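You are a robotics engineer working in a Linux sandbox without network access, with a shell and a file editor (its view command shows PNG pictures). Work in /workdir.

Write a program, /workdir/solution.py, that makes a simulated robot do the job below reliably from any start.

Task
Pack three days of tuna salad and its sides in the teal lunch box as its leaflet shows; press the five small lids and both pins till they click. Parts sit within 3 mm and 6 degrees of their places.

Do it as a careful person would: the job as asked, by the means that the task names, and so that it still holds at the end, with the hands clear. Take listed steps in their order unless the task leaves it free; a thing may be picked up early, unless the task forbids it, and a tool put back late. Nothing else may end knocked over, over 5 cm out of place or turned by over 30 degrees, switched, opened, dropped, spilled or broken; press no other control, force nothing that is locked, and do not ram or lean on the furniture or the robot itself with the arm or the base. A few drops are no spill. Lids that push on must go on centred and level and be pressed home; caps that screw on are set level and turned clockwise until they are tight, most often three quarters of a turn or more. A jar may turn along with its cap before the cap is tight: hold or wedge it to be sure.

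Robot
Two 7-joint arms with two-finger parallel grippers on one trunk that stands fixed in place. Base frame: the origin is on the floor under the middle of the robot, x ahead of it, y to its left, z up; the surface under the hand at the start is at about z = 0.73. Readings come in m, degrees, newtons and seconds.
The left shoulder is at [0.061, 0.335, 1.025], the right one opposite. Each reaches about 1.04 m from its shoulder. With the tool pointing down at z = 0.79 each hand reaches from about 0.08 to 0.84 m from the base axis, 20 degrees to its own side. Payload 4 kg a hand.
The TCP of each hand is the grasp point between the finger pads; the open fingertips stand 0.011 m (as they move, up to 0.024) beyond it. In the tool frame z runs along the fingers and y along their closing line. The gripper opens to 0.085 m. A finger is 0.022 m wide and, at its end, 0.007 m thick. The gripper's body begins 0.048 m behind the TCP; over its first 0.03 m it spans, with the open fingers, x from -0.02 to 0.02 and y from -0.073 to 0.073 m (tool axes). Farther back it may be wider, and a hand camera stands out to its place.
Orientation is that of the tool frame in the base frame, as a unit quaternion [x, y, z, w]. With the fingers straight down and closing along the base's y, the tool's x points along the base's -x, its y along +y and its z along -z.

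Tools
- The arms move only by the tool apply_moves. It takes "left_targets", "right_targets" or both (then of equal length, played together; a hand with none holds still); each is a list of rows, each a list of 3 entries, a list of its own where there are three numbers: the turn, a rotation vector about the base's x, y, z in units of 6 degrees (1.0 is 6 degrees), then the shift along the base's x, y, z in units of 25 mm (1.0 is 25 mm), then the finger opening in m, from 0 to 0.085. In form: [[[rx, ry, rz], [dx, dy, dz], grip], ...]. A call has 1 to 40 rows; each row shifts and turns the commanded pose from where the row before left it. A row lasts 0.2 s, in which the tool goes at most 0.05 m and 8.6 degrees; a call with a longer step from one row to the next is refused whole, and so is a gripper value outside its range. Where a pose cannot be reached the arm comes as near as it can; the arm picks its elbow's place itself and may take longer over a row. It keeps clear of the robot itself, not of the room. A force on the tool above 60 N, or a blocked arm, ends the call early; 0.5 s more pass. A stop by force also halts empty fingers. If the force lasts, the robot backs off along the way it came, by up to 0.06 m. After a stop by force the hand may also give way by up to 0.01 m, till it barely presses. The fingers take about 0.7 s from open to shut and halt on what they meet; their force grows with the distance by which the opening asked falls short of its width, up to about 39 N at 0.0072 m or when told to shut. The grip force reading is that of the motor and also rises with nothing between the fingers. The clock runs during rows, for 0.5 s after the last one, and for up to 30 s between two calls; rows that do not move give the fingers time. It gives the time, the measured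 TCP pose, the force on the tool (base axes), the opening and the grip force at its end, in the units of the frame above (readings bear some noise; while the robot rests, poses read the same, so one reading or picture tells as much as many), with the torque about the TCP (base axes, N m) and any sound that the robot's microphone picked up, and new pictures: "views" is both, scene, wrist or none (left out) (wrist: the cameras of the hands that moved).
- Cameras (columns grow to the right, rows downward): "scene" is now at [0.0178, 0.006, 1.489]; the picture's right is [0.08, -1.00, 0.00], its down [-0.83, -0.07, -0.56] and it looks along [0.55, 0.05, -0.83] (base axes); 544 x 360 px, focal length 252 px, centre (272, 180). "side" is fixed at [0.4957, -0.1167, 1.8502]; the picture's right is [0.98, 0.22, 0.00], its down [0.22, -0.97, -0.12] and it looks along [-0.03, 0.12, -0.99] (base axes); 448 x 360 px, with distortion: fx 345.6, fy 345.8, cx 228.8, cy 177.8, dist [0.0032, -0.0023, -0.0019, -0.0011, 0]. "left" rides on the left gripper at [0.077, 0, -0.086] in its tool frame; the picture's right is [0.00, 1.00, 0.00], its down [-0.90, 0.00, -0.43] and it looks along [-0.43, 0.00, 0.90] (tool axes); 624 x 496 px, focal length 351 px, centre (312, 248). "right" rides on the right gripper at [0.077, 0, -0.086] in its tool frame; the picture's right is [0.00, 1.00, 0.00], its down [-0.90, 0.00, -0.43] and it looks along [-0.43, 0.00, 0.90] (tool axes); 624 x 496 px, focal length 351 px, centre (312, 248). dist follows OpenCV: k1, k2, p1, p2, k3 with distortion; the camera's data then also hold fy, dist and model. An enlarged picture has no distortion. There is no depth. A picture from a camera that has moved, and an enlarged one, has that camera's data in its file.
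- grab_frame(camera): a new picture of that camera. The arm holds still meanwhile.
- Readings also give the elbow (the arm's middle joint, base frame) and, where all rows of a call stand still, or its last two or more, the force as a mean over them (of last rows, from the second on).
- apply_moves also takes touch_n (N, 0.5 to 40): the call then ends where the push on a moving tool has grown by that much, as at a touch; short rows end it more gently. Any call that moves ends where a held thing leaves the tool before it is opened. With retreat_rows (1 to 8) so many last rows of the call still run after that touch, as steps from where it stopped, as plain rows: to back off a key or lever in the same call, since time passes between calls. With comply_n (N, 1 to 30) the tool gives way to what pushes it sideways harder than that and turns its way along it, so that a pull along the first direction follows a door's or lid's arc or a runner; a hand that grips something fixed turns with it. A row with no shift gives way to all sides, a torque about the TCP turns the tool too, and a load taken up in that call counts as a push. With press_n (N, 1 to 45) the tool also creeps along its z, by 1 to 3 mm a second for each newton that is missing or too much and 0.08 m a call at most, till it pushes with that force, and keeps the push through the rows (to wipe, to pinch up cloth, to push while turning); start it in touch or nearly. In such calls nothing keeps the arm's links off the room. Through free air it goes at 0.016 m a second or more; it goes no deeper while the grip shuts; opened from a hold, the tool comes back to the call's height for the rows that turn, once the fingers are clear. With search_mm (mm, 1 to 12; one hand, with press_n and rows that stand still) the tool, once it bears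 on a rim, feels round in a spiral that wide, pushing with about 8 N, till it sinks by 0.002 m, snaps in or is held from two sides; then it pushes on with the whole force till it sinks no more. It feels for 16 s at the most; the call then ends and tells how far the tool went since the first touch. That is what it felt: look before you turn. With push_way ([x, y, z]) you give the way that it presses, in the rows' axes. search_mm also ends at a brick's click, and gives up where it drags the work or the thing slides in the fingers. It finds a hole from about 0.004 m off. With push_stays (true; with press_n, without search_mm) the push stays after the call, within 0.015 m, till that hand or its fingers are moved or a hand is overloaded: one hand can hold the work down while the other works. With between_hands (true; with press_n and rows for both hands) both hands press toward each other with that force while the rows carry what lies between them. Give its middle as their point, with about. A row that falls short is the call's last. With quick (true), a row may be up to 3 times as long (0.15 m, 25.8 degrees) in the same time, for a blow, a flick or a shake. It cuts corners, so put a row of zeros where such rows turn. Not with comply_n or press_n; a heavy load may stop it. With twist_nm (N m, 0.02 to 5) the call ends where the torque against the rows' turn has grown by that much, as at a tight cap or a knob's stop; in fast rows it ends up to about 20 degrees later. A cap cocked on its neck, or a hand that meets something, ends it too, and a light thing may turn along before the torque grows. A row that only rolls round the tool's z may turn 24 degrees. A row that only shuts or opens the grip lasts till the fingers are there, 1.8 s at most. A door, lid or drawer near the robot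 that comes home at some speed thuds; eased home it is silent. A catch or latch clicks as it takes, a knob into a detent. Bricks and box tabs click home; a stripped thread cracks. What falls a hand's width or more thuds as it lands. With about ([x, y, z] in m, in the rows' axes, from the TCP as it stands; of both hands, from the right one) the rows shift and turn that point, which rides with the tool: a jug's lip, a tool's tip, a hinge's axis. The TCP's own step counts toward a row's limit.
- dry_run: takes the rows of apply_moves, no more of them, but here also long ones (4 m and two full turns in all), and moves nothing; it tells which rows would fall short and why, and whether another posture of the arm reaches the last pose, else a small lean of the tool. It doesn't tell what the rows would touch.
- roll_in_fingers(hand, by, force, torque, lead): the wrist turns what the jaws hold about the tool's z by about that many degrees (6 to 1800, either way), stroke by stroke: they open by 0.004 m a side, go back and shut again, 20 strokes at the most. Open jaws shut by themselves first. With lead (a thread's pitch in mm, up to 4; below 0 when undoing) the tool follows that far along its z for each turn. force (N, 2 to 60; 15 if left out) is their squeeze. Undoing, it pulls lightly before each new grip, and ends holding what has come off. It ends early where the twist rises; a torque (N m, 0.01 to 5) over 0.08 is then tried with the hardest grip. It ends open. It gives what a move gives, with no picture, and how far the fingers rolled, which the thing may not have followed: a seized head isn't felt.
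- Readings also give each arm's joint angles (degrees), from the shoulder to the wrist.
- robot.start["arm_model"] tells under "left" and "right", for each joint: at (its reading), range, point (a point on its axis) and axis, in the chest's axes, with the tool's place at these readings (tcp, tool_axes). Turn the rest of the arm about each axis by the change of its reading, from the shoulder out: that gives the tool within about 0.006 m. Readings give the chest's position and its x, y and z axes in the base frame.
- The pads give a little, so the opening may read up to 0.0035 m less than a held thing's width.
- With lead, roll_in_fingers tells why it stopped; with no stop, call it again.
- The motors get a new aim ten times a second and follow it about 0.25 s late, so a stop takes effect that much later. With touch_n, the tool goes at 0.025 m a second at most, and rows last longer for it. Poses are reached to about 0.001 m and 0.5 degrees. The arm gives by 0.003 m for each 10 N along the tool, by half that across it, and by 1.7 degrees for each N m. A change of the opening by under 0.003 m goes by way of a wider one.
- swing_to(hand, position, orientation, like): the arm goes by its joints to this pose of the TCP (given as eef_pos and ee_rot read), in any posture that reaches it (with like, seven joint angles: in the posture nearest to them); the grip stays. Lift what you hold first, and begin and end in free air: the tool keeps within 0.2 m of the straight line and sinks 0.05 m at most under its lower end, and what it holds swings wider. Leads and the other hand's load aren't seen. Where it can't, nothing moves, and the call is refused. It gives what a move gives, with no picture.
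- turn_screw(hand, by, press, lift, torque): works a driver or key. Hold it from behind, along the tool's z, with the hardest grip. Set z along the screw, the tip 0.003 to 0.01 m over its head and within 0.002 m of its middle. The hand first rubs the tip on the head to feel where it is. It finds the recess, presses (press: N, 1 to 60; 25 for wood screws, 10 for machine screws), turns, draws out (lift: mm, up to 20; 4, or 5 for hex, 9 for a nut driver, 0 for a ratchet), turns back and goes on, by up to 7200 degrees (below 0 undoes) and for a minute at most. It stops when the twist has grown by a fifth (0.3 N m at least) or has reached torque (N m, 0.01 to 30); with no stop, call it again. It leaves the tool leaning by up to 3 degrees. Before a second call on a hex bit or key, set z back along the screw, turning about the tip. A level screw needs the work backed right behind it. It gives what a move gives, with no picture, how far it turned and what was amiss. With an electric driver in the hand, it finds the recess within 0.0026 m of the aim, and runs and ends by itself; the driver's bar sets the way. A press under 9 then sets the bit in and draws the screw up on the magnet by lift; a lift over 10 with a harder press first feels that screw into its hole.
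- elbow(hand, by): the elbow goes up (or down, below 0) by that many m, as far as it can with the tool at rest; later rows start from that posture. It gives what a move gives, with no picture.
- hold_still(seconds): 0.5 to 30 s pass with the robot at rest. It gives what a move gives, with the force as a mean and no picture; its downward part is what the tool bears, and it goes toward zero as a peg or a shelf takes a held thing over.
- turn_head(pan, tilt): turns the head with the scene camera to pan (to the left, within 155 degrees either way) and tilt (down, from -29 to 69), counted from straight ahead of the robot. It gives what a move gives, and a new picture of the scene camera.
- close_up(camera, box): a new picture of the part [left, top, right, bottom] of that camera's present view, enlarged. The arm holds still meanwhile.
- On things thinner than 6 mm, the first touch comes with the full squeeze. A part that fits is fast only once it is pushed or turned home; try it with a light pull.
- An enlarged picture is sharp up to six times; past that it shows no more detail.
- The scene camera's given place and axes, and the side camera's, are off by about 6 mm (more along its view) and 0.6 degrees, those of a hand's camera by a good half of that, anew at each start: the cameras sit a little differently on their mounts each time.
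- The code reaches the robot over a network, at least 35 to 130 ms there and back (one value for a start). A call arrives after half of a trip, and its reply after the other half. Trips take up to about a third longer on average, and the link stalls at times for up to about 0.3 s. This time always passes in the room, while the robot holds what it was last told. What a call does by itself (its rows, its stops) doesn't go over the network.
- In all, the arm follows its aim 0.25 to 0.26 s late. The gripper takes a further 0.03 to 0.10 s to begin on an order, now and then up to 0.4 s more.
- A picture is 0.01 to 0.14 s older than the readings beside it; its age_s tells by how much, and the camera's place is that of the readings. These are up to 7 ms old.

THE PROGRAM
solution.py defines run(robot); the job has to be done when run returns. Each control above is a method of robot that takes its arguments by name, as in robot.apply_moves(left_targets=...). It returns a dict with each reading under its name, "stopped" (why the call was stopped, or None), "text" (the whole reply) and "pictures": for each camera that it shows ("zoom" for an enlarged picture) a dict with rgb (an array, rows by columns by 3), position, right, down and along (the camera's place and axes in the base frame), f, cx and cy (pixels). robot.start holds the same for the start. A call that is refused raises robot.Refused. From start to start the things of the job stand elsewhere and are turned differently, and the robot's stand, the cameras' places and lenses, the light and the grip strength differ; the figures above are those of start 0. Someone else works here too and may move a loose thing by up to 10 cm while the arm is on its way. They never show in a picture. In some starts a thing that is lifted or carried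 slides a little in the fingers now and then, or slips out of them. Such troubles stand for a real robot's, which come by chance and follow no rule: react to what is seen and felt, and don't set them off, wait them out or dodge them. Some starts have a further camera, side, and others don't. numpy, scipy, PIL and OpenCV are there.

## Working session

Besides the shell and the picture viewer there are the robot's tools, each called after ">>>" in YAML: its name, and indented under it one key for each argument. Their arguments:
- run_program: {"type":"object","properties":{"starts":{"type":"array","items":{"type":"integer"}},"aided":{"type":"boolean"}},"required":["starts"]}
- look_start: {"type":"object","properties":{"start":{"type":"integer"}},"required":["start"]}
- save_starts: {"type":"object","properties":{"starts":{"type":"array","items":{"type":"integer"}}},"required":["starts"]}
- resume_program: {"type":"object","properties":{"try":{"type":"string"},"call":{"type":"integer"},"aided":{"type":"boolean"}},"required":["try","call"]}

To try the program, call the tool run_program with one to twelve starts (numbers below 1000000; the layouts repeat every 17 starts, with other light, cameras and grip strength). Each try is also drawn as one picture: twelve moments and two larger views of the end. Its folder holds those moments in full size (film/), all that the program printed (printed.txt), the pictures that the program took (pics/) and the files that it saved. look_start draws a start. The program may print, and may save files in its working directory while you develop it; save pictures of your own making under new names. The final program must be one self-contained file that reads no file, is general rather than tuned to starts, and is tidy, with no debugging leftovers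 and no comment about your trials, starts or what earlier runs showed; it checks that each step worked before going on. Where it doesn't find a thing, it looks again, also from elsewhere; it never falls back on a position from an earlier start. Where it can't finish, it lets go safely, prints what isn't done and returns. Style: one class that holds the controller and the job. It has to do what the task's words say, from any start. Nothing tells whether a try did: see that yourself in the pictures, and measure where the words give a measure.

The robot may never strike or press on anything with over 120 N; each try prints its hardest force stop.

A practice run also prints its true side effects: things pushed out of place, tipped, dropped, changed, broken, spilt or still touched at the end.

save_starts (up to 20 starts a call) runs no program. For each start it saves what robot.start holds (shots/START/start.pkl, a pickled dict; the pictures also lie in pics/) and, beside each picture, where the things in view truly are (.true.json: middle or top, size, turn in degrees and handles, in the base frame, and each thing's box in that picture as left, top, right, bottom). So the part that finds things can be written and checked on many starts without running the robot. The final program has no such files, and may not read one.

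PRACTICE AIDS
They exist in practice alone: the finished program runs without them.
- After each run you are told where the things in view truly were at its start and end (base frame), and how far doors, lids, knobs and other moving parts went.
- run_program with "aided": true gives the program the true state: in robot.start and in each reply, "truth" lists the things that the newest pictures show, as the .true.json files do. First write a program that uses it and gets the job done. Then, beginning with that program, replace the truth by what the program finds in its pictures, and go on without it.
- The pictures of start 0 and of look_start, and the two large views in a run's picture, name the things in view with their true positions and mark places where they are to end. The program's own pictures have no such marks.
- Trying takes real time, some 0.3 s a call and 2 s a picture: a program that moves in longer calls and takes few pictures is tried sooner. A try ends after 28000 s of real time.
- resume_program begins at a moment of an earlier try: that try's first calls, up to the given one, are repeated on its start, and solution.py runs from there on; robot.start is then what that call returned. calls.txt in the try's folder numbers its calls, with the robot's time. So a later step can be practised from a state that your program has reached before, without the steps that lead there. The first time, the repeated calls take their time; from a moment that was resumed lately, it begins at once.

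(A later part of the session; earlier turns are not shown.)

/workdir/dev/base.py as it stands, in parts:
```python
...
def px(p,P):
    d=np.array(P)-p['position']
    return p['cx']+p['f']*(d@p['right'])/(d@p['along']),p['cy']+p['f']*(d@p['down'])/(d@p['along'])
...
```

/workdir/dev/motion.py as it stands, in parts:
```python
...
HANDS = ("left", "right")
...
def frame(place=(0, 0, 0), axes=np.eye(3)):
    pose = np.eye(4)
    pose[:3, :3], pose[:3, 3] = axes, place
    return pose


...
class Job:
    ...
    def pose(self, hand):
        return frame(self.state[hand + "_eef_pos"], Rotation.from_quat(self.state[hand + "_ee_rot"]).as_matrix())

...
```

>>> run_program:
  starts: [1,2,4,5,6,8,9,10,13,15]
  aided: true

```text
start 1: the program ran to its end; ended at 160 s after 91 calls; force stops 0; side effects: none; picture: runs/014_start1/film.png
truly, at the start (base frame, m): teal lunch box middle [0.552, 0.195, 0.771], turned -90.0 degrees; ice pack middle [0.438, 0.22, 0.764], turned -90.0 degrees; tuna salad tub middle [0.536, -0.271, 0.75], turned 12.0 degrees; tuna salad tub middle [0.686, -0.066, 0.756], turned 2.0 degrees; tuna salad tub middle [0.507, -0.158, 0.762], turned -83.0 degrees; green upper tier middle [0.574, 0.47, 0.765], turned -90.0 degrees; tier divider middle [0.34, 0.225, 0.765], turned 0.0 degrees; tier divider middle [0.38, 0.225, 0.765], turned 0.0 degrees; mayonnaise pot middle [0.431, -0.133, 0.759], turned 138.0 degrees; mustard pot middle [0.317, -0.231, 0.747], turned -8.0 degrees; diced celery pot middle [0.682, -0.155, 0.747], turned -60.0 degrees; diced onion pot middle [0.42, -0.049, 0.759], turned 141.0 degrees; cracker stack middle [0.382, 0.095, 0.761], turned -90.0 degrees; lunch box lid middle [0.402, 0.47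, 0.758], turned -90.0 degrees; salad tub lid middle [0.419, -0.292, 0.735], turned 90.0 degrees; salad tub lid middle [0.573, 0.002, 0.747], turned 103.0 degrees
truly, at the end (base frame, m): teal lunch box middle [0.552, 0.195, 0.771], turned -90.0 degrees; ice pack middle [0.438, 0.22, 0.764], turned -90.0 degrees; tuna salad tub middle [0.536, -0.271, 0.75], turned 12.0 degrees; tuna salad tub middle [0.686, -0.066, 0.756], turned 2.0 degrees; tuna salad tub middle [0.507, -0.158, 0.762], turned -83.0 degrees; green upper tier middle [0.574, 0.47, 0.765], turned -90.0 degrees; tier divider middle [0.34, 0.225, 0.765], turned 0.0 degrees; tier divider middle [0.38, 0.225, 0.765], turned 0.0 degrees; mayonnaise pot middle [0.431, -0.133, 0.759], turned 138.0 degrees; mustard pot middle [0.317, -0.231, 0.747], turned -8.0 degrees; diced celery pot middle [0.682, -0.155, 0.747], turned -60.0 degrees; diced onion pot middle [0.42, -0.049, 0.759], turned 141.0 degrees; cracker stack middle [0.382, 0.095, 0.761], turned -90.0 degrees; lunch box lid middle [0.402, 0.47, 0.758], turned -90.0 degrees; salad tub lid middle [0.419, -0.292, 0.735], turned 90.0 degrees; salad tub lid middle [0.573, 0.002, 0.747], turned 103.0 degrees
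survey 47.8
16
SHORT right ('B', 'salad tub lid', [0.419, -0.292, 0.735]) 6.9 0.5 [8.5, 29.9, 2.7, 120.2, -1.9, 30.0, -5.5] 0.373
SHORT right ('A', 'diced celery pot', [0.682, -0.155, 0.747]) 6.9 0.2 [13.4, 30.5, -2.3, 97.7, 1.5, 32.0, -0.1] 0.495
SHORT left ('B', 'salad tub lid', [0.573, 0.002, 0.747]) 5.1 0.4 [36.7, 53.8, 9.4, 66.0, -8.8, 60.7, -55.8] 0.618
end 159.7

start 2: the program ran to its end; ended at 156 s after 91 calls; force stops 0; side effects: none; picture: runs/014_start2/film.png
truly, at the start (base frame, m): teal lunch box middle [0.602, 0.095, 0.771], turned -90.0 degrees; ice pack middle [0.488, 0.12, 0.764], turned -90.0 degrees; tuna salad tub middle [0.628, -0.087, 0.762], turned -102.0 degrees; tuna salad tub middle [0.652, -0.178, 0.762], turned -90.0 degrees; tuna salad tub middle [0.652, -0.266, 0.762], turned -90.0 degrees; green upper tier middle [0.633, 0.434, 0.765], turned 91.0 degrees; tier divider middle [0.39, 0.125, 0.765], turned 0.0 degrees; tier divider middle [0.43, 0.125, 0.765], turned 0.0 degrees; mayonnaise pot middle [0.593, -0.378, 0.747], turned 56.0 degrees; mustard pot middle [0.473, -0.094, 0.759], turned -116.0 degrees; diced celery pot middle [0.491, -0.364, 0.747], turned 172.0 degrees; diced onion pot middle [0.729, -0.324, 0.747], turned 87.0 degrees; cracker stack middle [0.461, 0.24, 0.761], turned -70.0 degrees; lunch box lid middle [0.454, 0.428, 0.758], turned -96.0 degrees; salad tub lid middle [0.732, -0.241, 0.742], turned -111.0 degrees; salad tub lid middle [0.56, -0.178, 0.747], turned -90.0 degrees
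truly, at the end (base frame, m): teal lunch box middle [0.602, 0.095, 0.771], turned -90.0 degrees; ice pack middle [0.488, 0.12, 0.764], turned -90.0 degrees; tuna salad tub middle [0.628, -0.087, 0.762], turned -102.0 degrees; tuna salad tub middle [0.652, -0.178, 0.762], turned -90.0 degrees; tuna salad tub middle [0.652, -0.266, 0.762], turned -90.0 degrees; green upper tier middle [0.633, 0.434, 0.765], turned 91.0 degrees; tier divider middle [0.39, 0.125, 0.765], turned 0.0 degrees; tier divider middle [0.43, 0.125, 0.765], turned 0.0 degrees; mayonnaise pot middle [0.593, -0.378, 0.747], turned 56.0 degrees; mustard pot middle [0.473, -0.094, 0.759], turned -116.0 degrees; diced celery pot middle [0.491, -0.364, 0.747], turned 172.0 degrees; diced onion pot middle [0.729, -0.324, 0.747], turned 87.0 degrees; cracker stack middle [0.461, 0.24, 0.761], turned -70.0 degrees; lunch box lid middle [0.454, 0.428, 0.758], turned -96.0 degrees; salad tub lid middle [0.732, -0.241, 0.742], turned -111.0 degrees; salad tub lid middle [0.56, -0.178, 0.747], turned -90.0 degrees
SHORT right ('survey',) 6.0 0.2 [21.6, 4.9, -20.8, 113.5, 6.7, 47.2, -16.1] 0.418
SHORT right ('survey',) 5.3 0.3 [-52.0, 50.5, -46.7, 71.7, -9.1, 81.4, 106.7] 0.593
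survey 45.5
16
SHORT right ('B', 'salad tub lid', [0.732, -0.241, 0.742]) 6.5 0.1 [15.0, 64.9, 25.4, 42.2, -23.6, 76.4, -35.1] 0.684
SHORT left ('B', 'cracker stack', [0.461, 0.24, 0.761]) 5.2 0.3 [28.4, 33.8, 23.6, 111.7, -21.1, 38.6, -81.5] 0.424
end 156.2

start 4: the program ran to its end; ended at 159 s after 91 calls; force stops 0; side effects: none; picture: runs/014_start4/film.png
truly, at the start (base frame, m): teal lunch box middle [0.652, 0.095, 0.771], turned -90.0 degrees; ice pack middle [0.538, 0.12, 0.764], turned -90.0 degrees; tuna salad tub middle [0.792, -0.233, 0.75], turned -109.0 degrees; tuna salad tub middle [0.699, -0.148, 0.762], turned 31.0 degrees; tuna salad tub middle [0.592, -0.379, 0.75], turned 117.0 degrees; green upper tier middle [0.669, 0.459, 0.765], turned 92.0 degrees; tier divider middle [0.44, 0.125, 0.765], turned 0.0 degrees; tier divider middle [0.48, 0.125, 0.765], turned 0.0 degrees; mayonnaise pot middle [0.675, -0.077, 0.759], turned -78.0 degrees; mustard pot middle [0.748, -0.359, 0.747], turned -6.0 degrees; diced celery pot middle [0.467, -0.334, 0.747], turned 147.0 degrees; diced onion pot middle [0.68, -0.251, 0.759], turned -27.0 degrees; cracker stack middle [0.482, -0.005, 0.761], turned -90.0 degrees; lunch box lid middle [0.48, 0.415, 0.758], turned -78.0 degrees; salad tub lid middle [0.581, -0.084, 0.747], turned -29.0 degrees; salad tub lid middle [0.61, -0.178, 0.747], turned -90.0 degrees
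truly, at the end (base frame, m): teal lunch box middle [0.652, 0.095, 0.771], turned -90.0 degrees; ice pack middle [0.538, 0.12, 0.764], turned -90.0 degrees; tuna salad tub middle [0.792, -0.233, 0.75], turned -109.0 degrees; tuna salad tub middle [0.699, -0.148, 0.762], turned 31.0 degrees; tuna salad tub middle [0.642, -0.358, 0.75], turned 116.0 degrees; green upper tier middle [0.669, 0.459, 0.765], turned 92.0 degrees; tier divider middle [0.44, 0.125, 0.765], turned 0.0 degrees; tier divider middle [0.48, 0.125, 0.765], turned 0.0 degrees; mayonnaise pot middle [0.675, -0.077, 0.759], turned -78.0 degrees; mustard pot middle [0.748, -0.359, 0.747], turned -6.0 degrees; diced celery pot middle [0.467, -0.334, 0.747], turned 147.0 degrees; diced onion pot middle [0.68, -0.251, 0.759], turned -27.0 degrees; cracker stack middle [0.482, -0.005, 0.761], turned -90.0 degrees; lunch box lid middle [0.48, 0.415, 0.758], turned -78.0 degrees; salad tub lid middle [0.581, -0.084, 0.747], turned -29.0 degrees; salad tub lid middle [0.61, -0.178, 0.747], turned -90.0 degrees
survey 43.3
16
NEW ('B', 'tuna salad tub', [0.592, -0.379, 0.75]) tuna salad tub [0.642, -0.358, 0.75]
SHORT right ('A', 'salad tub lid', [0.61, -0.178, 0.747]) 6.1 0.2 [41.0, 25.3, 35.5, 110.9, -32.4, 31.5, 30.5] 0.425
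SHORT right ('A', 'mayonnaise pot', [0.675, -0.077, 0.759]) 5.5 0.2 [43.5, 35.4, 33.6, 94.7, -33.8, 38.4, 28.0] 0.515
SHORT right ('B', 'salad tub lid', [0.581, -0.084, 0.747]) 5.1 0.3 [34.7, 49.9, 17.6, 75.9, -16.3, 56.4, 77.7] 0.585
end 158.6

start 5: the program ran to its end; ended at 159 s after 91 calls; force stops 0; side effects: none; picture: runs/014_start5/film.png
truly, at the start (base frame, m): teal lunch box middle [0.64, 0.153, 0.771], turned -89.0 degrees; ice pack middle [0.525, 0.177, 0.764], turned -89.0 degrees; tuna salad tub middle [0.69, -0.19, 0.762], turned -61.0 degrees; tuna salad tub middle [0.589, -0.14, 0.762], turned -179.0 degrees; tuna salad tub middle [0.524, -0.23, 0.762], turned -65.0 degrees; green upper tier middle [0.659, 0.428, 0.765], turned -89.0 degrees; tier divider middle [0.427, 0.181, 0.765], turned 1.0 degrees; tier divider middle [0.467, 0.181, 0.765], turned 1.0 degrees; mayonnaise pot middle [0.441, -0.209, 0.759], turned 179.0 degrees; mustard pot middle [0.497, -0.036, 0.759], turned 48.0 degrees; diced celery pot middle [0.703, -0.074, 0.759], turned -131.0 degrees; diced onion pot middle [0.784, -0.135, 0.746], turned 95.0 degrees; cracker stack middle [0.471, 0.052, 0.761], turned -89.0 degrees; lunch box lid middle [0.484, 0.461, 0.758], turned -90.0 degrees; salad tub lid middle [0.662, -0.306, 0.735], turned -45.0 degrees; salad tub lid middle [0.592, -0.062, 0.747], turned -86.0 degrees
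truly, at the end (base frame, m): teal lunch box middle [0.64, 0.153, 0.771], turned -89.0 degrees; ice pack middle [0.525, 0.177, 0.764], turned -89.0 degrees; tuna salad tub middle [0.69, -0.19, 0.762], turned -61.0 degrees; tuna salad tub middle [0.589, -0.14, 0.762], turned -179.0 degrees; tuna salad tub middle [0.524, -0.23, 0.762], turned -65.0 degrees; green upper tier middle [0.659, 0.428, 0.765], turned -89.0 degrees; tier divider middle [0.427, 0.181, 0.765], turned 1.0 degrees; tier divider middle [0.467, 0.181, 0.765], turned 1.0 degrees; mayonnaise pot middle [0.441, -0.209, 0.759], turned 179.0 degrees; mustard pot middle [0.497, -0.036, 0.759], turned 48.0 degrees; diced celery pot middle [0.703, -0.074, 0.759], turned -131.0 degrees; diced onion pot middle [0.784, -0.135, 0.746], turned 95.0 degrees; cracker stack middle [0.471, 0.052, 0.761], turned -89.0 degrees; lunch box lid middle [0.484, 0.461, 0.758], turned -90.0 degrees; salad tub lid middle [0.662, -0.306, 0.735], turned -45.0 degrees; salad tub lid middle [0.592, -0.062, 0.747], turned -86.0 degrees
survey 46.8
16
end 159.0

start 6: the program ran to its end; ended at 158 s after 91 calls; force stops 0; side effects: none; picture: runs/014_start6/film.png
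truly, at the start (base frame, m): teal lunch box middle [0.594, 0.161, 0.771], turned -89.0 degrees; ice pack middle [0.479, 0.183, 0.764], turned -89.0 degrees; tuna salad tub middle [0.648, -0.023, 0.762], turned -89.0 degrees; tuna salad tub middle [0.745, -0.117, 0.75], turned 24.0 degrees; tuna salad tub middle [0.595, -0.229, 0.762], turned -39.0 degrees; green upper tier middle [0.632, 0.509, 0.765], turned 175.0 degrees; tier divider middle [0.381, 0.186, 0.765], turned 1.0 degrees; tier divider middle [0.421, 0.187, 0.765], turned 1.0 degrees; mayonnaise pot middle [0.454, -0.062, 0.759], turned -39.0 degrees; mustard pot middle [0.681, -0.29, 0.747], turned -10.0 degrees; diced celery pot middle [0.495, -0.292, 0.747], turned -163.0 degrees; diced onion pot middle [0.657, -0.097, 0.759], turned -135.0 degrees; cracker stack middle [0.454, 0.069, 0.761], turned 99.0 degrees; lunch box lid middle [0.396, 0.501, 0.757], turned 94.0 degrees; salad tub lid middle [0.556, -0.025, 0.747], turned -89.0 degrees; salad tub lid middle [0.559, -0.113, 0.747], turned -89.0 degrees
truly, at the end (base frame, m): teal lunch box middle [0.594, 0.161, 0.771], turned -89.0 degrees; ice pack middle [0.479, 0.183, 0.764], turned -89.0 degrees; tuna salad tub middle [0.648, -0.023, 0.762], turned -89.0 degrees; tuna salad tub middle [0.745, -0.117, 0.75], turned 24.0 degrees; tuna salad tub middle [0.595, -0.229, 0.762], turned -39.0 degrees; green upper tier middle [0.632, 0.509, 0.765], turned 175.0 degrees; tier divider middle [0.381, 0.186, 0.765], turned 1.0 degrees; tier divider middle [0.421, 0.187, 0.765], turned 1.0 degrees; mayonnaise pot middle [0.454, -0.062, 0.759], turned -39.0 degrees; mustard pot middle [0.681, -0.29, 0.747], turned -10.0 degrees; diced celery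 pot middle [0.495, -0.292, 0.747], turned -163.0 degrees; diced onion pot middle [0.657, -0.097, 0.759], turned -135.0 degrees; cracker stack middle [0.454, 0.069, 0.761], turned 99.0 degrees; lunch box lid middle [0.396, 0.501, 0.757], turned 94.0 degrees; salad tub lid middle [0.556, -0.025, 0.747], turned -89.0 degrees; salad tub lid middle [0.559, -0.113, 0.747], turned -89.0 degrees
survey 46.2
16
end 158.3

start 8: the program ran to its end; ended at 152 s after 91 calls; force stops 0; side effects: none; picture: runs/014_start8/film.png
truly, at the start (base frame, m): teal lunch box middle [0.679, 0.128, 0.771], turned -87.0 degrees; ice pack middle [0.527, 0.132, 0.764], turned -90.0 degrees; tuna salad tub middle [0.721, -0.097, 0.762], turned -172.0 degrees; tuna salad tub middle [0.522, -0.371, 0.75], turned 156.0 degrees; tuna salad tub middle [0.775, -0.18, 0.756], turned -50.0 degrees; green upper tier middle [0.661, 0.383, 0.765], turned -90.0 degrees; tier divider middle [0.429, 0.136, 0.765], turned 0.0 degrees; tier divider middle [0.469, 0.137, 0.765], turned 0.0 degrees; mayonnaise pot middle [0.526, -0.075, 0.759], turned 127.0 degrees; mustard pot middle [0.435, -0.364, 0.747], turned 93.0 degrees; diced celery pot middle [0.708, -0.349, 0.746], turned -178.0 degrees; diced onion pot middle [0.643, -0.24, 0.759], turned -1.0 degrees; cracker stack middle [0.471, 0.007, 0.761], turned -90.0 degrees; lunch box lid middle [0.489, 0.382, 0.758], turned -90.0 degrees; salad tub lid middle [0.6, -0.078, 0.747], turned -90.0 degrees; salad tub lid middle [0.6, -0.166, 0.747], turned -90.0 degrees
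truly, at the end (base frame, m): teal lunch box middle [0.679, 0.128, 0.771], turned -87.0 degrees; ice pack middle [0.527, 0.132, 0.764], turned -90.0 degrees; tuna salad tub middle [0.721, -0.097, 0.762], turned -172.0 degrees; tuna salad tub middle [0.522, -0.371, 0.75], turned 156.0 degrees; tuna salad tub middle [0.775, -0.18, 0.756], turned -50.0 degrees; green upper tier middle [0.661, 0.383, 0.765], turned -90.0 degrees; tier divider middle [0.429, 0.136, 0.765], turned 0.0 degrees; tier divider middle [0.469, 0.137, 0.765], turned 0.0 degrees; mayonnaise pot middle [0.526, -0.075, 0.759], turned 127.0 degrees; mustard pot middle [0.435, -0.364, 0.747], turned 93.0 degrees; diced celery pot middle [0.708, -0.349, 0.746], turned -178.0 degrees; diced onion pot middle [0.643, -0.24, 0.759], turned -1.0 degrees; cracker stack middle [0.471, 0.007, 0.761], turned -90.0 degrees; lunch box lid middle [0.489, 0.382, 0.758], turned -90.0 degrees; salad tub lid middle [0.6, -0.078, 0.747], turned -90.0 degrees; salad tub lid middle [0.6, -0.166, 0.747], turned -90.0 degrees
survey 45.4
16
end 152.2

start 9: the program ran to its end; ended at 157 s after 91 calls; force stops 0; side effects: none; picture: runs/014_start9/film.png
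truly, at the start (base frame, m): teal lunch box middle [0.602, 0.195, 0.771], turned -90.0 degrees; ice pack middle [0.488, 0.22, 0.764], turned -90.0 degrees; tuna salad tub middle [0.625, -0.253, 0.75], turned 179.0 degrees; tuna salad tub middle [0.704, -0.089, 0.762], turned 135.0 degrees; tuna salad tub middle [0.652, -0.166, 0.762], turned -90.0 degrees; green upper tier middle [0.624, 0.47, 0.765], turned -90.0 degrees; tier divider middle [0.39, 0.225, 0.765], turned 0.0 degrees; tier divider middle [0.43, 0.225, 0.765], turned 0.0 degrees; mayonnaise pot middle [0.482, 0.023, 0.759], turned -90.0 degrees; mustard pot middle [0.733, -0.222, 0.747], turned -32.0 degrees; diced celery pot middle [0.405, -0.255, 0.747], turned 143.0 degrees; diced onion pot middle [0.588, -0.07, 0.759], turned -76.0 degrees; cracker stack middle [0.432, 0.095, 0.761], turned -90.0 degrees; lunch box lid middle [0.452, 0.47, 0.758], turned -90.0 degrees; salad tub lid middle [0.56, 0.01, 0.747], turned -90.0 degrees; salad tub lid middle [0.512, -0.277, 0.735], turned 158.0 degrees
truly, at the end (base frame, m): teal lunch box middle [0.602, 0.195, 0.771], turned -90.0 degrees; ice pack middle [0.488, 0.22, 0.764], turned -90.0 degrees; tuna salad tub middle [0.625, -0.253, 0.75], turned 179.0 degrees; tuna salad tub middle [0.704, -0.089, 0.762], turned 135.0 degrees; tuna salad tub middle [0.581, -0.132, 0.762], turned -94.0 degrees; green upper tier middle [0.624, 0.47, 0.765], turned -90.0 degrees; tier divider middle [0.39, 0.225, 0.765], turned 0.0 degrees; tier divider middle [0.43, 0.225, 0.765], turned 0.0 degrees; mayonnaise pot middle [0.482, 0.023, 0.759], turned -90.0 degrees; mustard pot middle [0.733, -0.222, 0.747], turned -32.0 degrees; diced celery pot middle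 [0.405, -0.255, 0.747], turned 143.0 degrees; diced onion pot middle [0.588, -0.07, 0.759], turned -76.0 degrees; cracker stack middle [0.432, 0.095, 0.761], turned -90.0 degrees; lunch box lid middle [0.452, 0.47, 0.758], turned -90.0 degrees; salad tub lid middle [0.56, 0.01, 0.747], turned -90.0 degrees; salad tub lid middle [0.512, -0.277, 0.735], turned 158.0 degrees
survey 46.5
16
NEW ('B', 'tuna salad tub', [0.652, -0.166, 0.762]) tuna salad tub [0.596, -0.139, 0.762]
end 157.1

start 10: the program ran to its end; ended at 155 s after 91 calls; force stops 0; side effects: none; picture: runs/014_start10/film.png
truly, at the start (base frame, m): teal lunch box middle [0.502, 0.245, 0.771], turned -90.0 degrees; ice pack middle [0.388, 0.27, 0.764], turned -90.0 degrees; tuna salad tub middle [0.638, -0.021, 0.756], turned -160.0 degrees; tuna salad tub middle [0.54, 0.068, 0.762], turned -2.0 degrees; tuna salad tub middle [0.471, -0.021, 0.762], turned -35.0 degrees; green upper tier middle [0.524, 0.52, 0.765], turned -90.0 degrees; tier divider middle [0.29, 0.275, 0.765], turned 0.0 degrees; tier divider middle [0.33, 0.275, 0.765], turned 0.0 degrees; mayonnaise pot middle [0.366, 0.078, 0.759], turned -122.0 degrees; mustard pot middle [0.375, -0.063, 0.759], turned 144.0 degrees; diced celery pot middle [0.33, -0.204, 0.747], turned 131.0 degrees; diced onion pot middle [0.399, -0.209, 0.747], turned -11.0 degrees; cracker stack middle [0.332, 0.145, 0.761], turned -90.0 degrees; lunch box lid middle [0.352, 0.52, 0.758], turned -90.0 degrees; salad tub lid middle [0.46, 0.06, 0.747], turned -90.0 degrees; salad tub lid middle [0.758, -0.069, 0.735], turned 3.0 degrees
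truly, at the end (base frame, m): teal lunch box middle [0.502, 0.245, 0.771], turned -90.0 degrees; ice pack middle [0.388, 0.27, 0.764], turned -90.0 degrees; tuna salad tub middle [0.638, -0.021, 0.756], turned -160.0 degrees; tuna salad tub middle [0.54, 0.068, 0.762], turned -2.0 degrees; tuna salad tub middle [0.471, -0.021, 0.762], turned -35.0 degrees; green upper tier middle [0.524, 0.52, 0.765], turned -90.0 degrees; tier divider middle [0.29, 0.275, 0.765], turned 0.0 degrees; tier divider middle [0.33, 0.275, 0.765], turned 0.0 degrees; mayonnaise pot middle [0.366, 0.078, 0.759], turned -122.0 degrees; mustard pot middle [0.375, -0.063, 0.759], turned 144.0 degrees; diced celery pot middle [0.33, -0.204, 0.747], turned 131.0 degrees; diced onion pot middle [0.399, -0.209, 0.747], turned -11.0 degrees; cracker stack middle [0.332, 0.145, 0.761], turned -90.0 degrees; lunch box lid middle [0.352, 0.52, 0.758], turned -90.0 degrees; salad tub lid middle [0.46, 0.06, 0.747], turned -90.0 degrees; salad tub lid middle [0.758, -0.069, 0.735], turned 3.0 degrees
survey 41.7
16
end 154.9

start 13: the program ran to its end; ended at 155 s after 91 calls; force stops 0; side effects: none; picture: runs/014_start13/film.png
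truly, at the start (base frame, m): teal lunch box middle [0.551, 0.294, 0.771], turned -90.0 degrees; ice pack middle [0.437, 0.318, 0.764], turned -90.0 degrees; tuna salad tub middle [0.69, 0.008, 0.75], turned -2.0 degrees; tuna salad tub middle [0.566, 0.041, 0.762], turned 111.0 degrees; tuna salad tub middle [0.689, -0.067, 0.75], turned 7.0 degrees; green upper tier middle [0.572, 0.569, 0.765], turned -90.0 degrees; tier divider middle [0.339, 0.322, 0.765], turned 0.0 degrees; tier divider middle [0.379, 0.323, 0.765], turned 0.0 degrees; mayonnaise pot middle [0.486, 0.096, 0.759], turned 75.0 degrees; mustard pot middle [0.425, 0.089, 0.759], turned -64.0 degrees; diced celery pot middle [0.583, -0.096, 0.759], turned 44.0 degrees; diced onion pot middle [0.387, -0.164, 0.747], turned -156.0 degrees; cracker stack middle [0.382, 0.193, 0.761], turned -90.0 degrees; lunch box lid middle [0.377, 0.575, 0.758], turned -83.0 degrees; salad tub lid middle [0.428, -0.019, 0.747], turned 1.0 degrees; salad tub lid middle [0.316, -0.087, 0.745], turned -79.0 degrees
truly, at the end (base frame, m): teal lunch box middle [0.551, 0.294, 0.771], turned -90.0 degrees; ice pack middle [0.437, 0.318, 0.764], turned -90.0 degrees; tuna salad tub middle [0.69, 0.008, 0.75], turned -2.0 degrees; tuna salad tub middle [0.566, 0.041, 0.762], turned 111.0 degrees; tuna salad tub middle [0.738, -0.136, 0.75], turned 8.0 degrees; green upper tier middle [0.572, 0.569, 0.765], turned -90.0 degrees; tier divider middle [0.339, 0.322, 0.765], turned 0.0 degrees; tier divider middle [0.379, 0.323, 0.765], turned 0.0 degrees; mayonnaise pot middle [0.486, 0.096, 0.759], turned 75.0 degrees; mustard pot middle [0.425, 0.089, 0.759], turned -64.0 degrees; diced celery pot middle [0.583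, -0.096, 0.759], turned 44.0 degrees; diced onion pot middle [0.387, -0.164, 0.747], turned -156.0 degrees; cracker stack middle [0.382, 0.193, 0.761], turned -90.0 degrees; lunch box lid middle [0.377, 0.575, 0.758], turned -83.0 degrees; salad tub lid middle [0.428, -0.019, 0.747], turned 1.0 degrees; salad tub lid middle [0.316, -0.087, 0.745], turned -79.0 degrees
survey 42.8
16
NEW ('B', 'tuna salad tub', [0.689, -0.067, 0.75]) tuna salad tub [0.738, -0.136, 0.75]
end 154.9

start 15: the program ran to its end; ended at 165 s after 91 calls; force stops 0; side effects: none; picture: runs/014_start15/film.png
truly, at the start (base frame, m): teal lunch box middle [0.604, 0.137, 0.771], turned -90.0 degrees; ice pack middle [0.49, 0.163, 0.764], turned -90.0 degrees; tuna salad tub middle [0.479, -0.079, 0.762], turned -175.0 degrees; tuna salad tub middle [0.742, -0.137, 0.75], turned 77.0 degrees; tuna salad tub middle [0.58, -0.165, 0.762], turned 120.0 degrees; green upper tier middle [0.627, 0.412, 0.765], turned -90.0 degrees; tier divider middle [0.392, 0.168, 0.765], turned 0.0 degrees; tier divider middle [0.432, 0.168, 0.765], turned 0.0 degrees; mayonnaise pot middle [0.67, -0.12, 0.759], turned 114.0 degrees; mustard pot middle [0.751, -0.208, 0.747], turned 101.0 degrees; diced celery pot middle [0.496, -0.198, 0.759], turned 104.0 degrees; diced onion pot middle [0.584, -0.294, 0.747], turned 138.0 degrees; cracker stack middle [0.434, 0.038, 0.761], turned -90.0 degrees; lunch box lid middle [0.455, 0.413, 0.758], turned -90.0 degrees; salad tub lid middle [0.569, -0.05, 0.747], turned -152.0 degrees; salad tub lid middle [0.397, -0.151, 0.747], turned 81.0 degrees
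truly, at the end (base frame, m): teal lunch box middle [0.604, 0.137, 0.771], turned -90.0 degrees; ice pack middle [0.49, 0.163, 0.764], turned -90.0 degrees; tuna salad tub middle [0.479, -0.079, 0.762], turned -175.0 degrees; tuna salad tub middle [0.742, -0.137, 0.75], turned 77.0 degrees; tuna salad tub middle [0.58, -0.165, 0.762], turned 120.0 degrees; green upper tier middle [0.627, 0.412, 0.765], turned -90.0 degrees; tier divider middle [0.392, 0.168, 0.765], turned 0.0 degrees; tier divider middle [0.432, 0.168, 0.765], turned 0.0 degrees; mayonnaise pot middle [0.67, -0.12, 0.759], turned 114.0 degrees; mustard pot middle [0.751, -0.208, 0.747], turned 101.0 degrees; diced celery pot middle [0.496, -0.198, 0.759], turned 104.0 degrees; diced onion pot middle [0.518, -0.36, 0.747], turned 135.0 degrees; cracker stack middle [0.434, 0.038, 0.761], turned -90.0 degrees; lunch box lid middle [0.455, 0.413, 0.758], turned -90.0 degrees; salad tub lid middle [0.569, -0.05, 0.747], turned -152.0 degrees; salad tub lid middle [0.397, -0.151, 0.747], turned 81.0 degrees
survey 46.7
16
NEW ('B', 'diced onion pot', [0.584, -0.294, 0.747]) diced onion pot [0.518, -0.36, 0.747]
end 164.7
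```

```bash
ls /workdir/runs
```

```text
002_start0
003_start0
004_start0
005_start0
006_start0
007_start0
008_start0
009_start0
010_start0
011_start0
012_start0
013_start4
013_start8
014_start1
014_start10
014_start13
014_start15
014_start2
014_start4
014_start5
014_start6
014_start8
014_start9
```

```bash
cd /workdir
cat > dev/data.py <<'E'
import pickle,glob,cv2,numpy as np
def load(n,run='014'):
    d=pickle.load(open(f'/workdir/runs/{run}_start{n}/data.pkl','rb'))
    for l in d['log']: l['rgb']=cv2.imdecode(l.pop('png'),1)[:,:,::-1].copy()
    return d
STARTS=[1,2,4,5,6,8,9,10,13,15]
def sheet(ims,out,cols,sc=1,labels=None):
    ims=[cv2.resize(np.ascontiguousarray(i if i.ndim==3 else np.dstack([i]*3)),None,fx=sc,fy=sc,interpolation=cv2.INTER_AREA if sc<1 else cv2.INTER_LINEAR) for i in ims]
    H=max(i.shape[0] for i in ims);W=max(i.shape[1] for i in ims); rows=(len(ims)+cols-1)//cols
    M=np.zeros((rows*H,cols*W,3),np.uint8)
    for k,i in enumerate(ims):
        i=np.clip(i,0,255).astype(np.uint8)
        if labels: cv2.putText(i,str(labels[k]),(3,12),0,0.42,(255,255,0),1)
        M[k//cols*H:k//cols*H+i.shape[0],k%cols*W:k%cols*W+i.shape[1]]=i
    cv2.imwrite(out,M[:,:,::-1])
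E
python3 - <<'E'
import sys; sys.path.insert(0,'dev')
from data import *
for n in (1,6):
    d=load(n); print(n,[round(l['err'][0],1) for l in d['log']])
d=load(4); sheet([l['rgb'] for l in d['log'][:12]],'/tmp/a.png',4,0.75)
E
```

```text
1 [np.float64(1.9), np.float64(1.8), np.float64(1.6), np.float64(2.5), np.float64(4.1), np.float64(3.6), np.float64(1.7), np.float64(1.2), np.float64(2.8), np.float64(0.9), np.float64(2.6), np.float64(4.6), np.float64(2.7), np.float64(1.6), np.float64(1.3), np.float64(2.7), np.float64(2.5), np.float64(2.4), np.float64(2.2), np.float64(4.7), np.float64(2.5), np.float64(4.8), np.float64(2.6), np.float64(6.9), np.float64(6.9), np.float64(3.5), np.float64(3.4), np.float64(2.6), np.float64(1.5), np.float64(1.9), np.float64(3.5), np.float64(4.6), np.float64(2.8), np.float64(3.9), np.float64(3.6), np.float64(4.6), np.float64(2.2), np.float64(2.8), np.float64(2.1), np.float64(4.2), np.float64(2.3), np.float64(1.4), np.float64(3.3), np.float64(5.1)]
6 [np.float64(2.5), np.float64(2.1), np.float64(0.6), np.float64(2.8), np.float64(2.8), np.float64(2.6), np.float64(1.9), np.float64(1.0), np.float64(1.2), np.float64(3.5), np.float64(3.2), np.float64(4.3), np.float64(2.6), np.float64(0.5), np.float64(1.5), np.float64(2.2), np.float64(0.9), np.float64(2.0), np.float64(3.3), np.float64(1.6), np.float64(2.6), np.float64(2.7), np.float64(2.2), np.float64(2.3), np.float64(2.9), np.float64(2.0), np.float64(1.3), np.float64(1.6), np.float64(1.1), np.float64(1.8), np.float64(2.2), np.float64(4.1), np.float64(2.1), np.float64(1.0), np.float64(2.0), np.float64(2.4), np.float64(2.0), np.float64(1.2), np.float64(1.8), np.float64(1.1), np.float64(1.3), np.float64(1.4), np.float64(1.1), np.float64(1.0)]
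```

View /tmp/a.png

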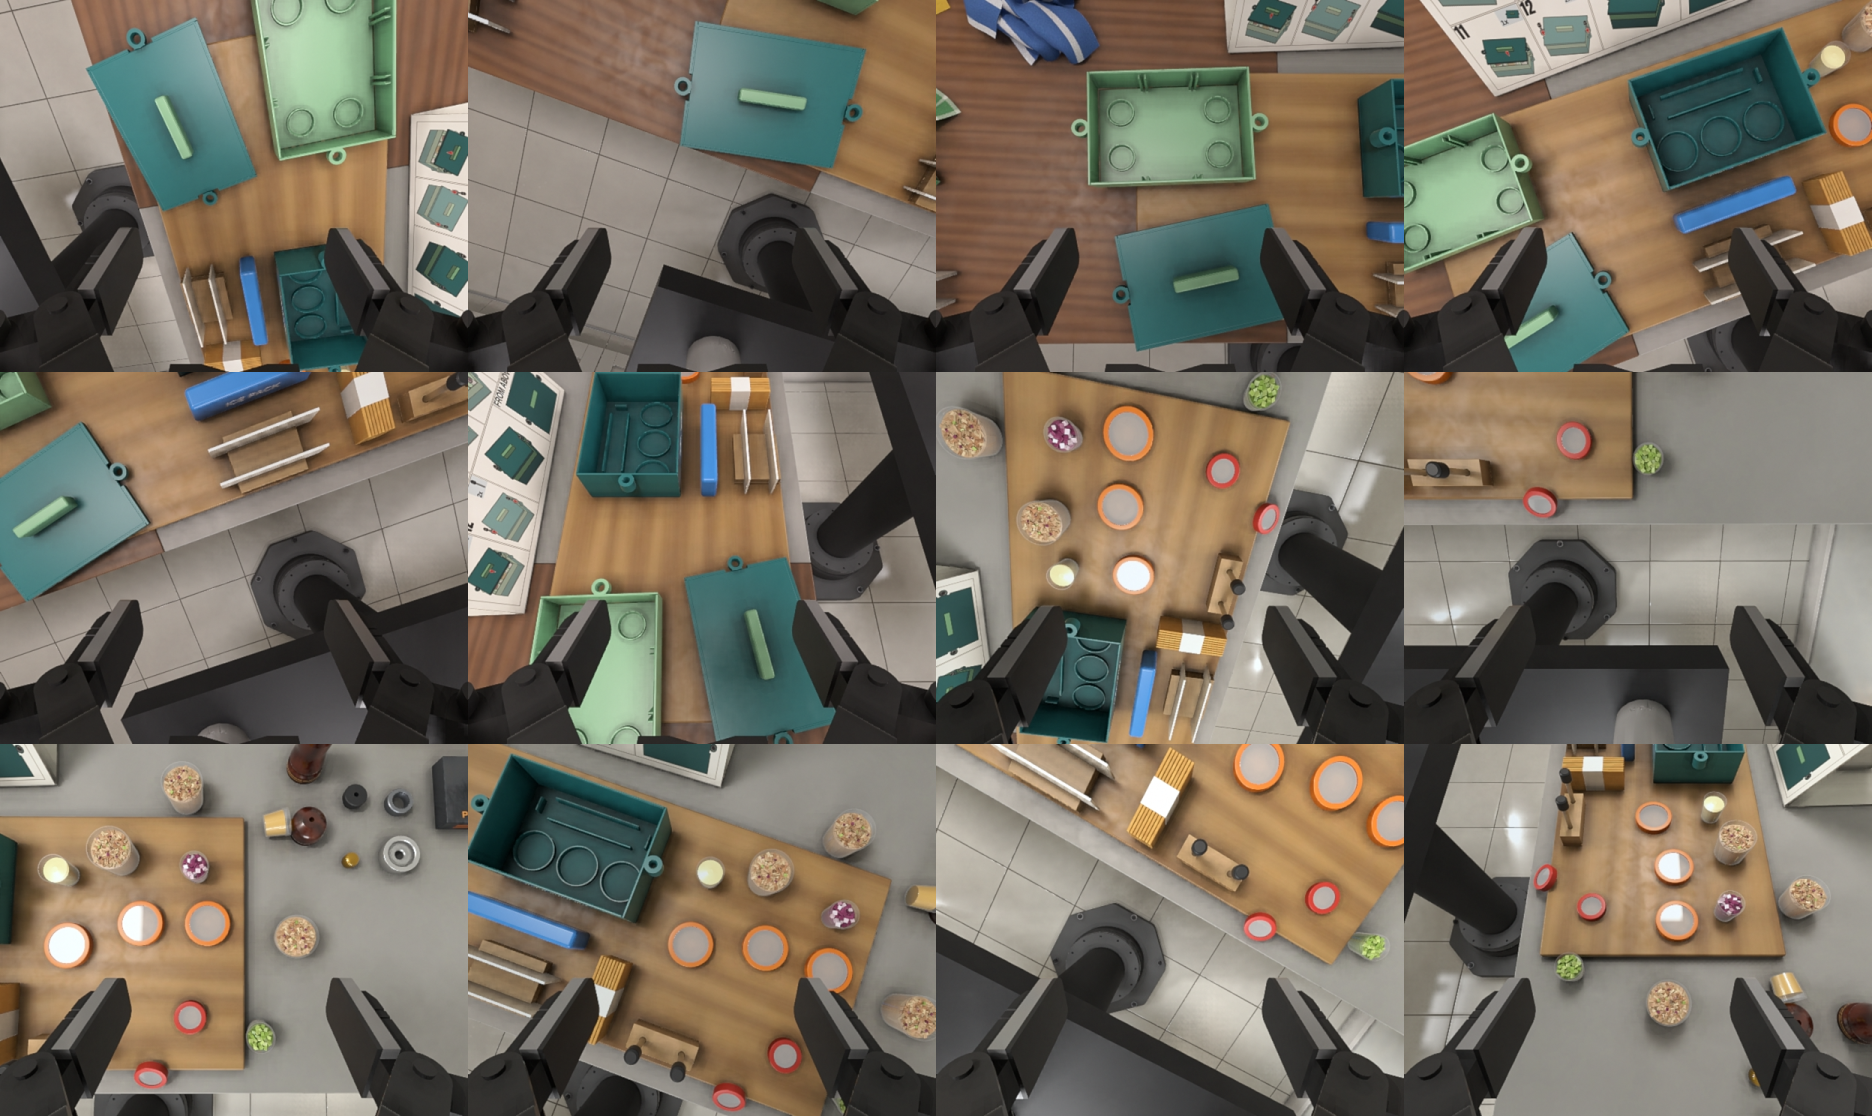

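```bash
cd /workdir; cat > dev/cal.py <<'E'
import sys,time; sys.path.insert(0,'/workdir/dev')
from data import *
from motion import *
from types import SimpleNamespace
from itertools import combinations
from scipy.optimize import least_squares
def nudge(x): return frame(x[:3], Rotation.from_rotvec(x[3:6]).as_matrix())
def mkview(l):
    u,_,v=np.linalg.svd(np.column_stack([l['right'],l['down'],l['along']]))
    given=frame(l['position'],u@v)
    return SimpleNamespace(hand=l['hand'],rgb=l['rgb'],given=given,pose=given,f=l['f'],centre=np.array([l['cx'],l['cy']])-0.5,tool=l['tool'],width=l['width'],tag=l['tag'],truth=l.get('truth'))
def project(view,P):
    q=(P-view.pose[:3,3])@view.pose[:3,:3]; return view.centre+view.f*q[...,:2]/q[...,2:]
def rays(view,uv):
    q=np.concatenate([(uv-view.centre)/view.f,np.ones(uv.shape[:-1]+(1,))],-1)@view.pose[:3,:3].T
    return q/np.linalg.norm(q,axis=-1,keepdims=True)
def cross_rays(a,ua,b,ub):
    ra,rb,base=rays(a,ua),rays(b,ub),b.pose[:3,3]-a.pose[:3,3]
    n=np.cross(ra,rb); nn=np.sum(n*n,1)
    da=np.sum(np.cross(base,rb)*n,1)/nn; db=np.sum(np.cross(base,ra)*n,1)/nn
    return n@base/np.sqrt(nn), a.pose[:3,3]+ra*da[:,None], np.hypot(da/a.f,db/b.f)
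def matches(views):
    sift=cv2.SIFT_create(contrastThreshold=0.012,enable_precise_upscale=True); K=[]
    for v in views:
        m=np.full(v.rgb.shape[:2],255,np.uint8)
        y0=int(v.centre[1]+ (298-248)*v.f/351.1); m[max(y0,0):]=0
        k,d=sift.detectAndCompute(cv2.cvtColor(v.rgb,cv2.COLOR_RGB2GRAY),m)
        K.append((np.array([p.pt for p in k]),d,np.array([p.size for p in k])))
    M=[]
    for i,j in combinations(range(len(views)),2):
        a,b=views[i],views[j]
        if np.linalg.norm(a.pose[:3,3]-b.pose[:3,3])<0.04 or min(len(K[i][0]),len(K[j][0]))<3: continue
        m=[p for p,q in cv2.BFMatcher().knnMatch(K[i][1],K[j][1],k=2) if p.distance<0.75*q.distance]
        if len(m)<3: continue
        ia=[x.queryIdx for x in m]; ib=[x.trainIdx for x in m]
        ua,ub=K[i][0][ia],K[j][0][ib]
        g,X,s=cross_rays(a,ua,b,ub); ok=(abs(g)<0.010)&(X[:,2]>0.70)&(X[:,2]<1.0)&(K[i][2][ia]<14)
        if ok.sum()>2: M.append((a,ua[ok],b,ub[ok]))
    return M
def calibrate(views,M):
    def setx(x):
        for v in views: v.pose=v.given@nudge(x.reshape(2,6)[HANDS.index(v.hand)])
    def res(x):
        setx(x); o=[]
        for m in M:
            g,X,s=cross_rays(*m); o.append(g/s)
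        return np.concatenate(o+[x*np.tile([100]*3+[50]*3,2)])
    x=np.zeros(12)
    for fs in (1.5,0.3):
        r=least_squares(res,x,loss='cauchy',f_scale=fs,x_scale=1e-3); x=r.x
    setx(x); return x,r
if __name__=='__main__':
    out={}
    for n in STARTS:
        d=load(n); V=[mkview(l) for l in d['log']]
        t=time.time(); M=matches(V[:12]); x,r=calibrate(V[:12],M); t=time.time()-t
        for v in V: v.pose=v.given
        M2=matches(V); x2,r2=calibrate(V,M2); out[n]=(x,x2)
        P=np.array([0,0.035,0.13])
        e=[(nudge(x[k:k+6])[:3]@np.r_[P,1]-nudge(x2[k:k+6])[:3]@np.r_[P,1])*1000 for k in(0,6)]
        print(n,len(r.fun),len(r2.fun),'res %.2f %.2f'%(np.median(abs(r.fun)),np.median(abs(r2.fun))),'t %.1f'%t,(x*1000).round(1),'diff',np.round(e,1).tolist())
    pickle.dump(out,open('/workdir/dev/cal.pkl','wb'))
E
python3 dev/cal.py
```

```text
1 522 2096 res 0.24 0.38 t 4.6 [-1.4 -1.3  2.3  0.6  0.9  7.3 -0.3 -2.9 -0.   0.2 -7.3 -3. ] diff [[-0.5, 0.3, -0.2], [0.5, -0.5, 1.1]]
2 271 1466 res 0.22 0.39 t 3.1 [ 2.2 -2.9  9.9 -3.7 -0.4 -4.4 -0.2  3.7  4.8 -0.5 -1.2  0.1] diff [[0.9, -0.1, 1.0], [0.7, -0.2, 1.4]]
4 508 1948 res 0.24 0.41 t 4.3 [-0.9  0.1 -2.3  1.5  4.  -1.1  2.2  0.5  7.   4.7  2.7 -0.4] diff [[-0.4, -1.0, -1.8], [0.4, 0.3, -1.7]]
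5 342 1986 res 0.25 0.42 t 2.9 [  0.5  -1.4   0.   -0.9  -2.5   3.3   0.5   1.2 -10.9   1.9  -2.6  -0.5] diff [[-0.1, -0.1, -1.2], [0.6, -0.3, -0.2]]
6 580 2074 res 0.15 0.33 t 3.2 [ 3.1  4.9  1.2  7.9  3.3 -5.4  0.3 -2.6  0.4  2.7 -2.3 -1.3] diff [[0.3, 0.1, 1.3], [0.2, -0.1, -0.1]]
8 286 1289 res 0.19 0.42 t 2.6 [-1.2  2.  -3.  -2.5 -5.4  0.9  2.2 -3.   2.3 -4.5  5.3  2.8] diff [[0.4, -0.0, 1.5], [-0.5, 0.3, 0.3]]
9 338 1589 res 0.21 0.40 t 2.9 [-0.5 -2.7  0.7 -1.7 -2.1 -3.6 -0.8  4.7  3.3  4.8  4.2  0.6] diff [[-0.6, -0.2, -3.9], [-0.0, 0.5, -0.3]]
10 515 1995 res 0.29 0.47 t 5.0 [  2.9  -1.7   0.6  -5.6  -2.4   3.9   2.7  -1.8   3.9 -12.9  -2.4   0.9] diff [[0.8, -0.2, 2.7], [-0.1, -1.2, -0.5]]
13 291 830 res 0.18 0.43 t 3.0 [ 2.6  4.3  1.1  0.5  2.9 -3.1  2.7 -2.5  7.6 -2.3  3.  -1.6] diff [[0.2, 0.7, 1.8], [0.4, 0.2, 1.5]]
15 431 1934 res 0.23 0.41 t 3.4 [ 1.1 -0.9 -1.3 -3.9  5.8  0.6  2.6  2.3 -1.2  1.9  7.3 -5.9] diff [[-0.7, 0.1, -2.2], [0.5, 0.0, -0.8]]
```

```bash
cd /workdir; python3 - <<'E'
import sys; sys.path.insert(0,'dev')
from data import *
ims=[]
for n in (4,15,10):
    d=load(n); L=[l['rgb'].astype(np.float32) for l in d['log'][6:12]]
    m=np.mean(L,0); m=255*(m/255)**0.6
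    ims.append(cv2.resize(m[280:496,0:240],None,fx=2.5,fy=2.5,interpolation=cv2.INTER_CUBIC))
    print([l['width'] for l in d['log'][:12]])
for n in (4,15,10):
    d=load(n); L=[l['rgb'].astype(np.float32) for l in d['log'][6:12]]
    m=np.mean(L,0); m=255*(m/255)**0.6
    ims.append(cv2.resize(m[280:496,384:624],None,fx=2.5,fy=2.5,interpolation=cv2.INTER_CUBIC))
sheet(ims,'/tmp/a.png',3)
E
```

```text
[0.0853, 0.0853, 0.0853, 0.0853, 0.0853, 0.0853, 0.0853, 0.0853, 0.0853, 0.0853, 0.0853, 0.0853]
[0.0851, 0.0851, 0.0851, 0.0851, 0.0851, 0.0851, 0.0853, 0.0853, 0.0853, 0.0853, 0.0853, 0.0853]
[0.0854, 0.0854, 0.0854, 0.0854, 0.0854, 0.0854, 0.0851, 0.0851, 0.0851, 0.0851, 0.0851, 0.0851]
```

View /tmp/a.png

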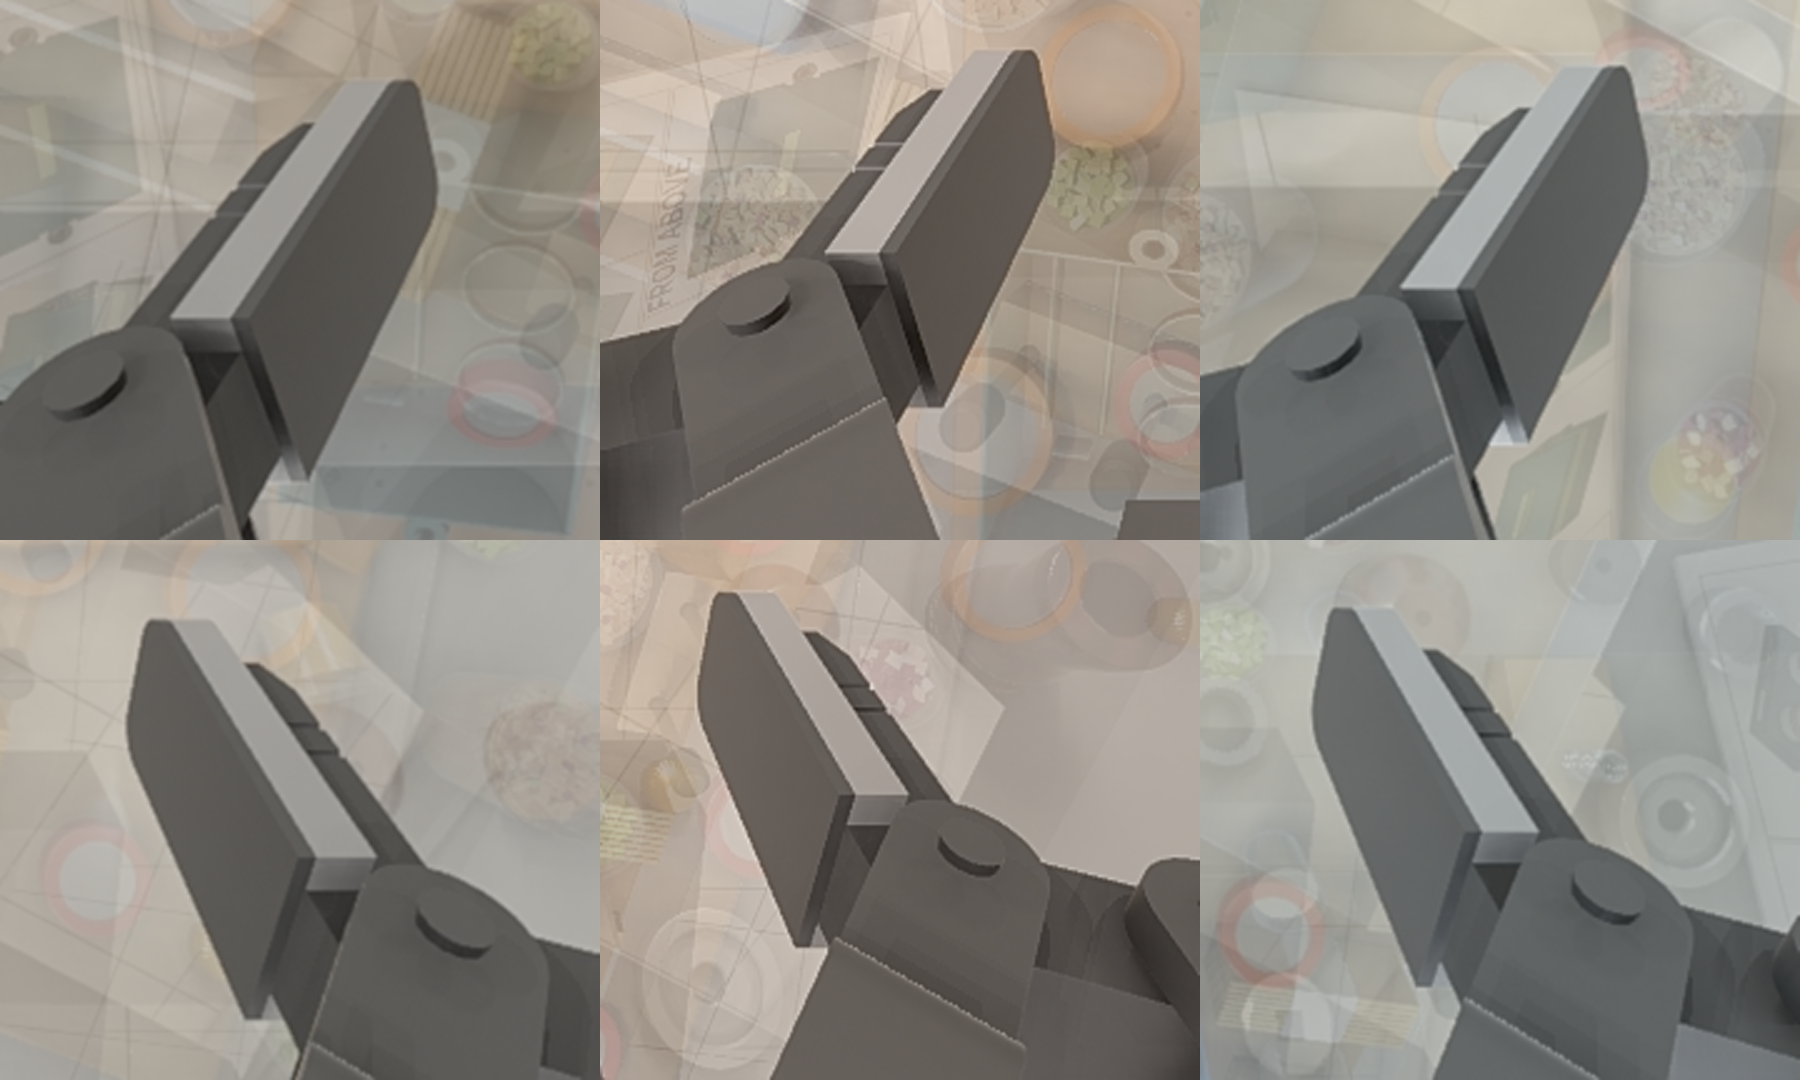

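```bash
cd /workdir; python3 - <<'E'
import sys; sys.path.insert(0,'dev')
from cal import *
ims=[];lab=[]
for n in (1,4,5,8,10,15):
    d=load(n); V=[mkview(l) for l in d['log'][12:]]
    tubs=0
    for k,v in enumerate(V):
        nm=v.tag[1]
        if 'tuna' in nm: tubs+=1
        if ('tuna' in nm and tubs<=2) or 'pot' in nm:
            c=np.array(v.tag[2]); u=project(v,c); r=(0.042 if 'tuna' in nm else 0.032)*v.f/np.linalg.norm(c-v.pose[:3,3])
            M=np.array([[r/90,0,u[0]-r],[0,r/90,u[1]-r]])
            ims.append(cv2.warpAffine(v.rgb,M,(180,180),flags=cv2.INTER_CUBIC|cv2.WARP_INVERSE_MAP)); lab.append(f'{n}{v.tag[0]}')
sheet(ims,'/tmp/a.png',10,1,lab)
E
```

```text
(no output)
```

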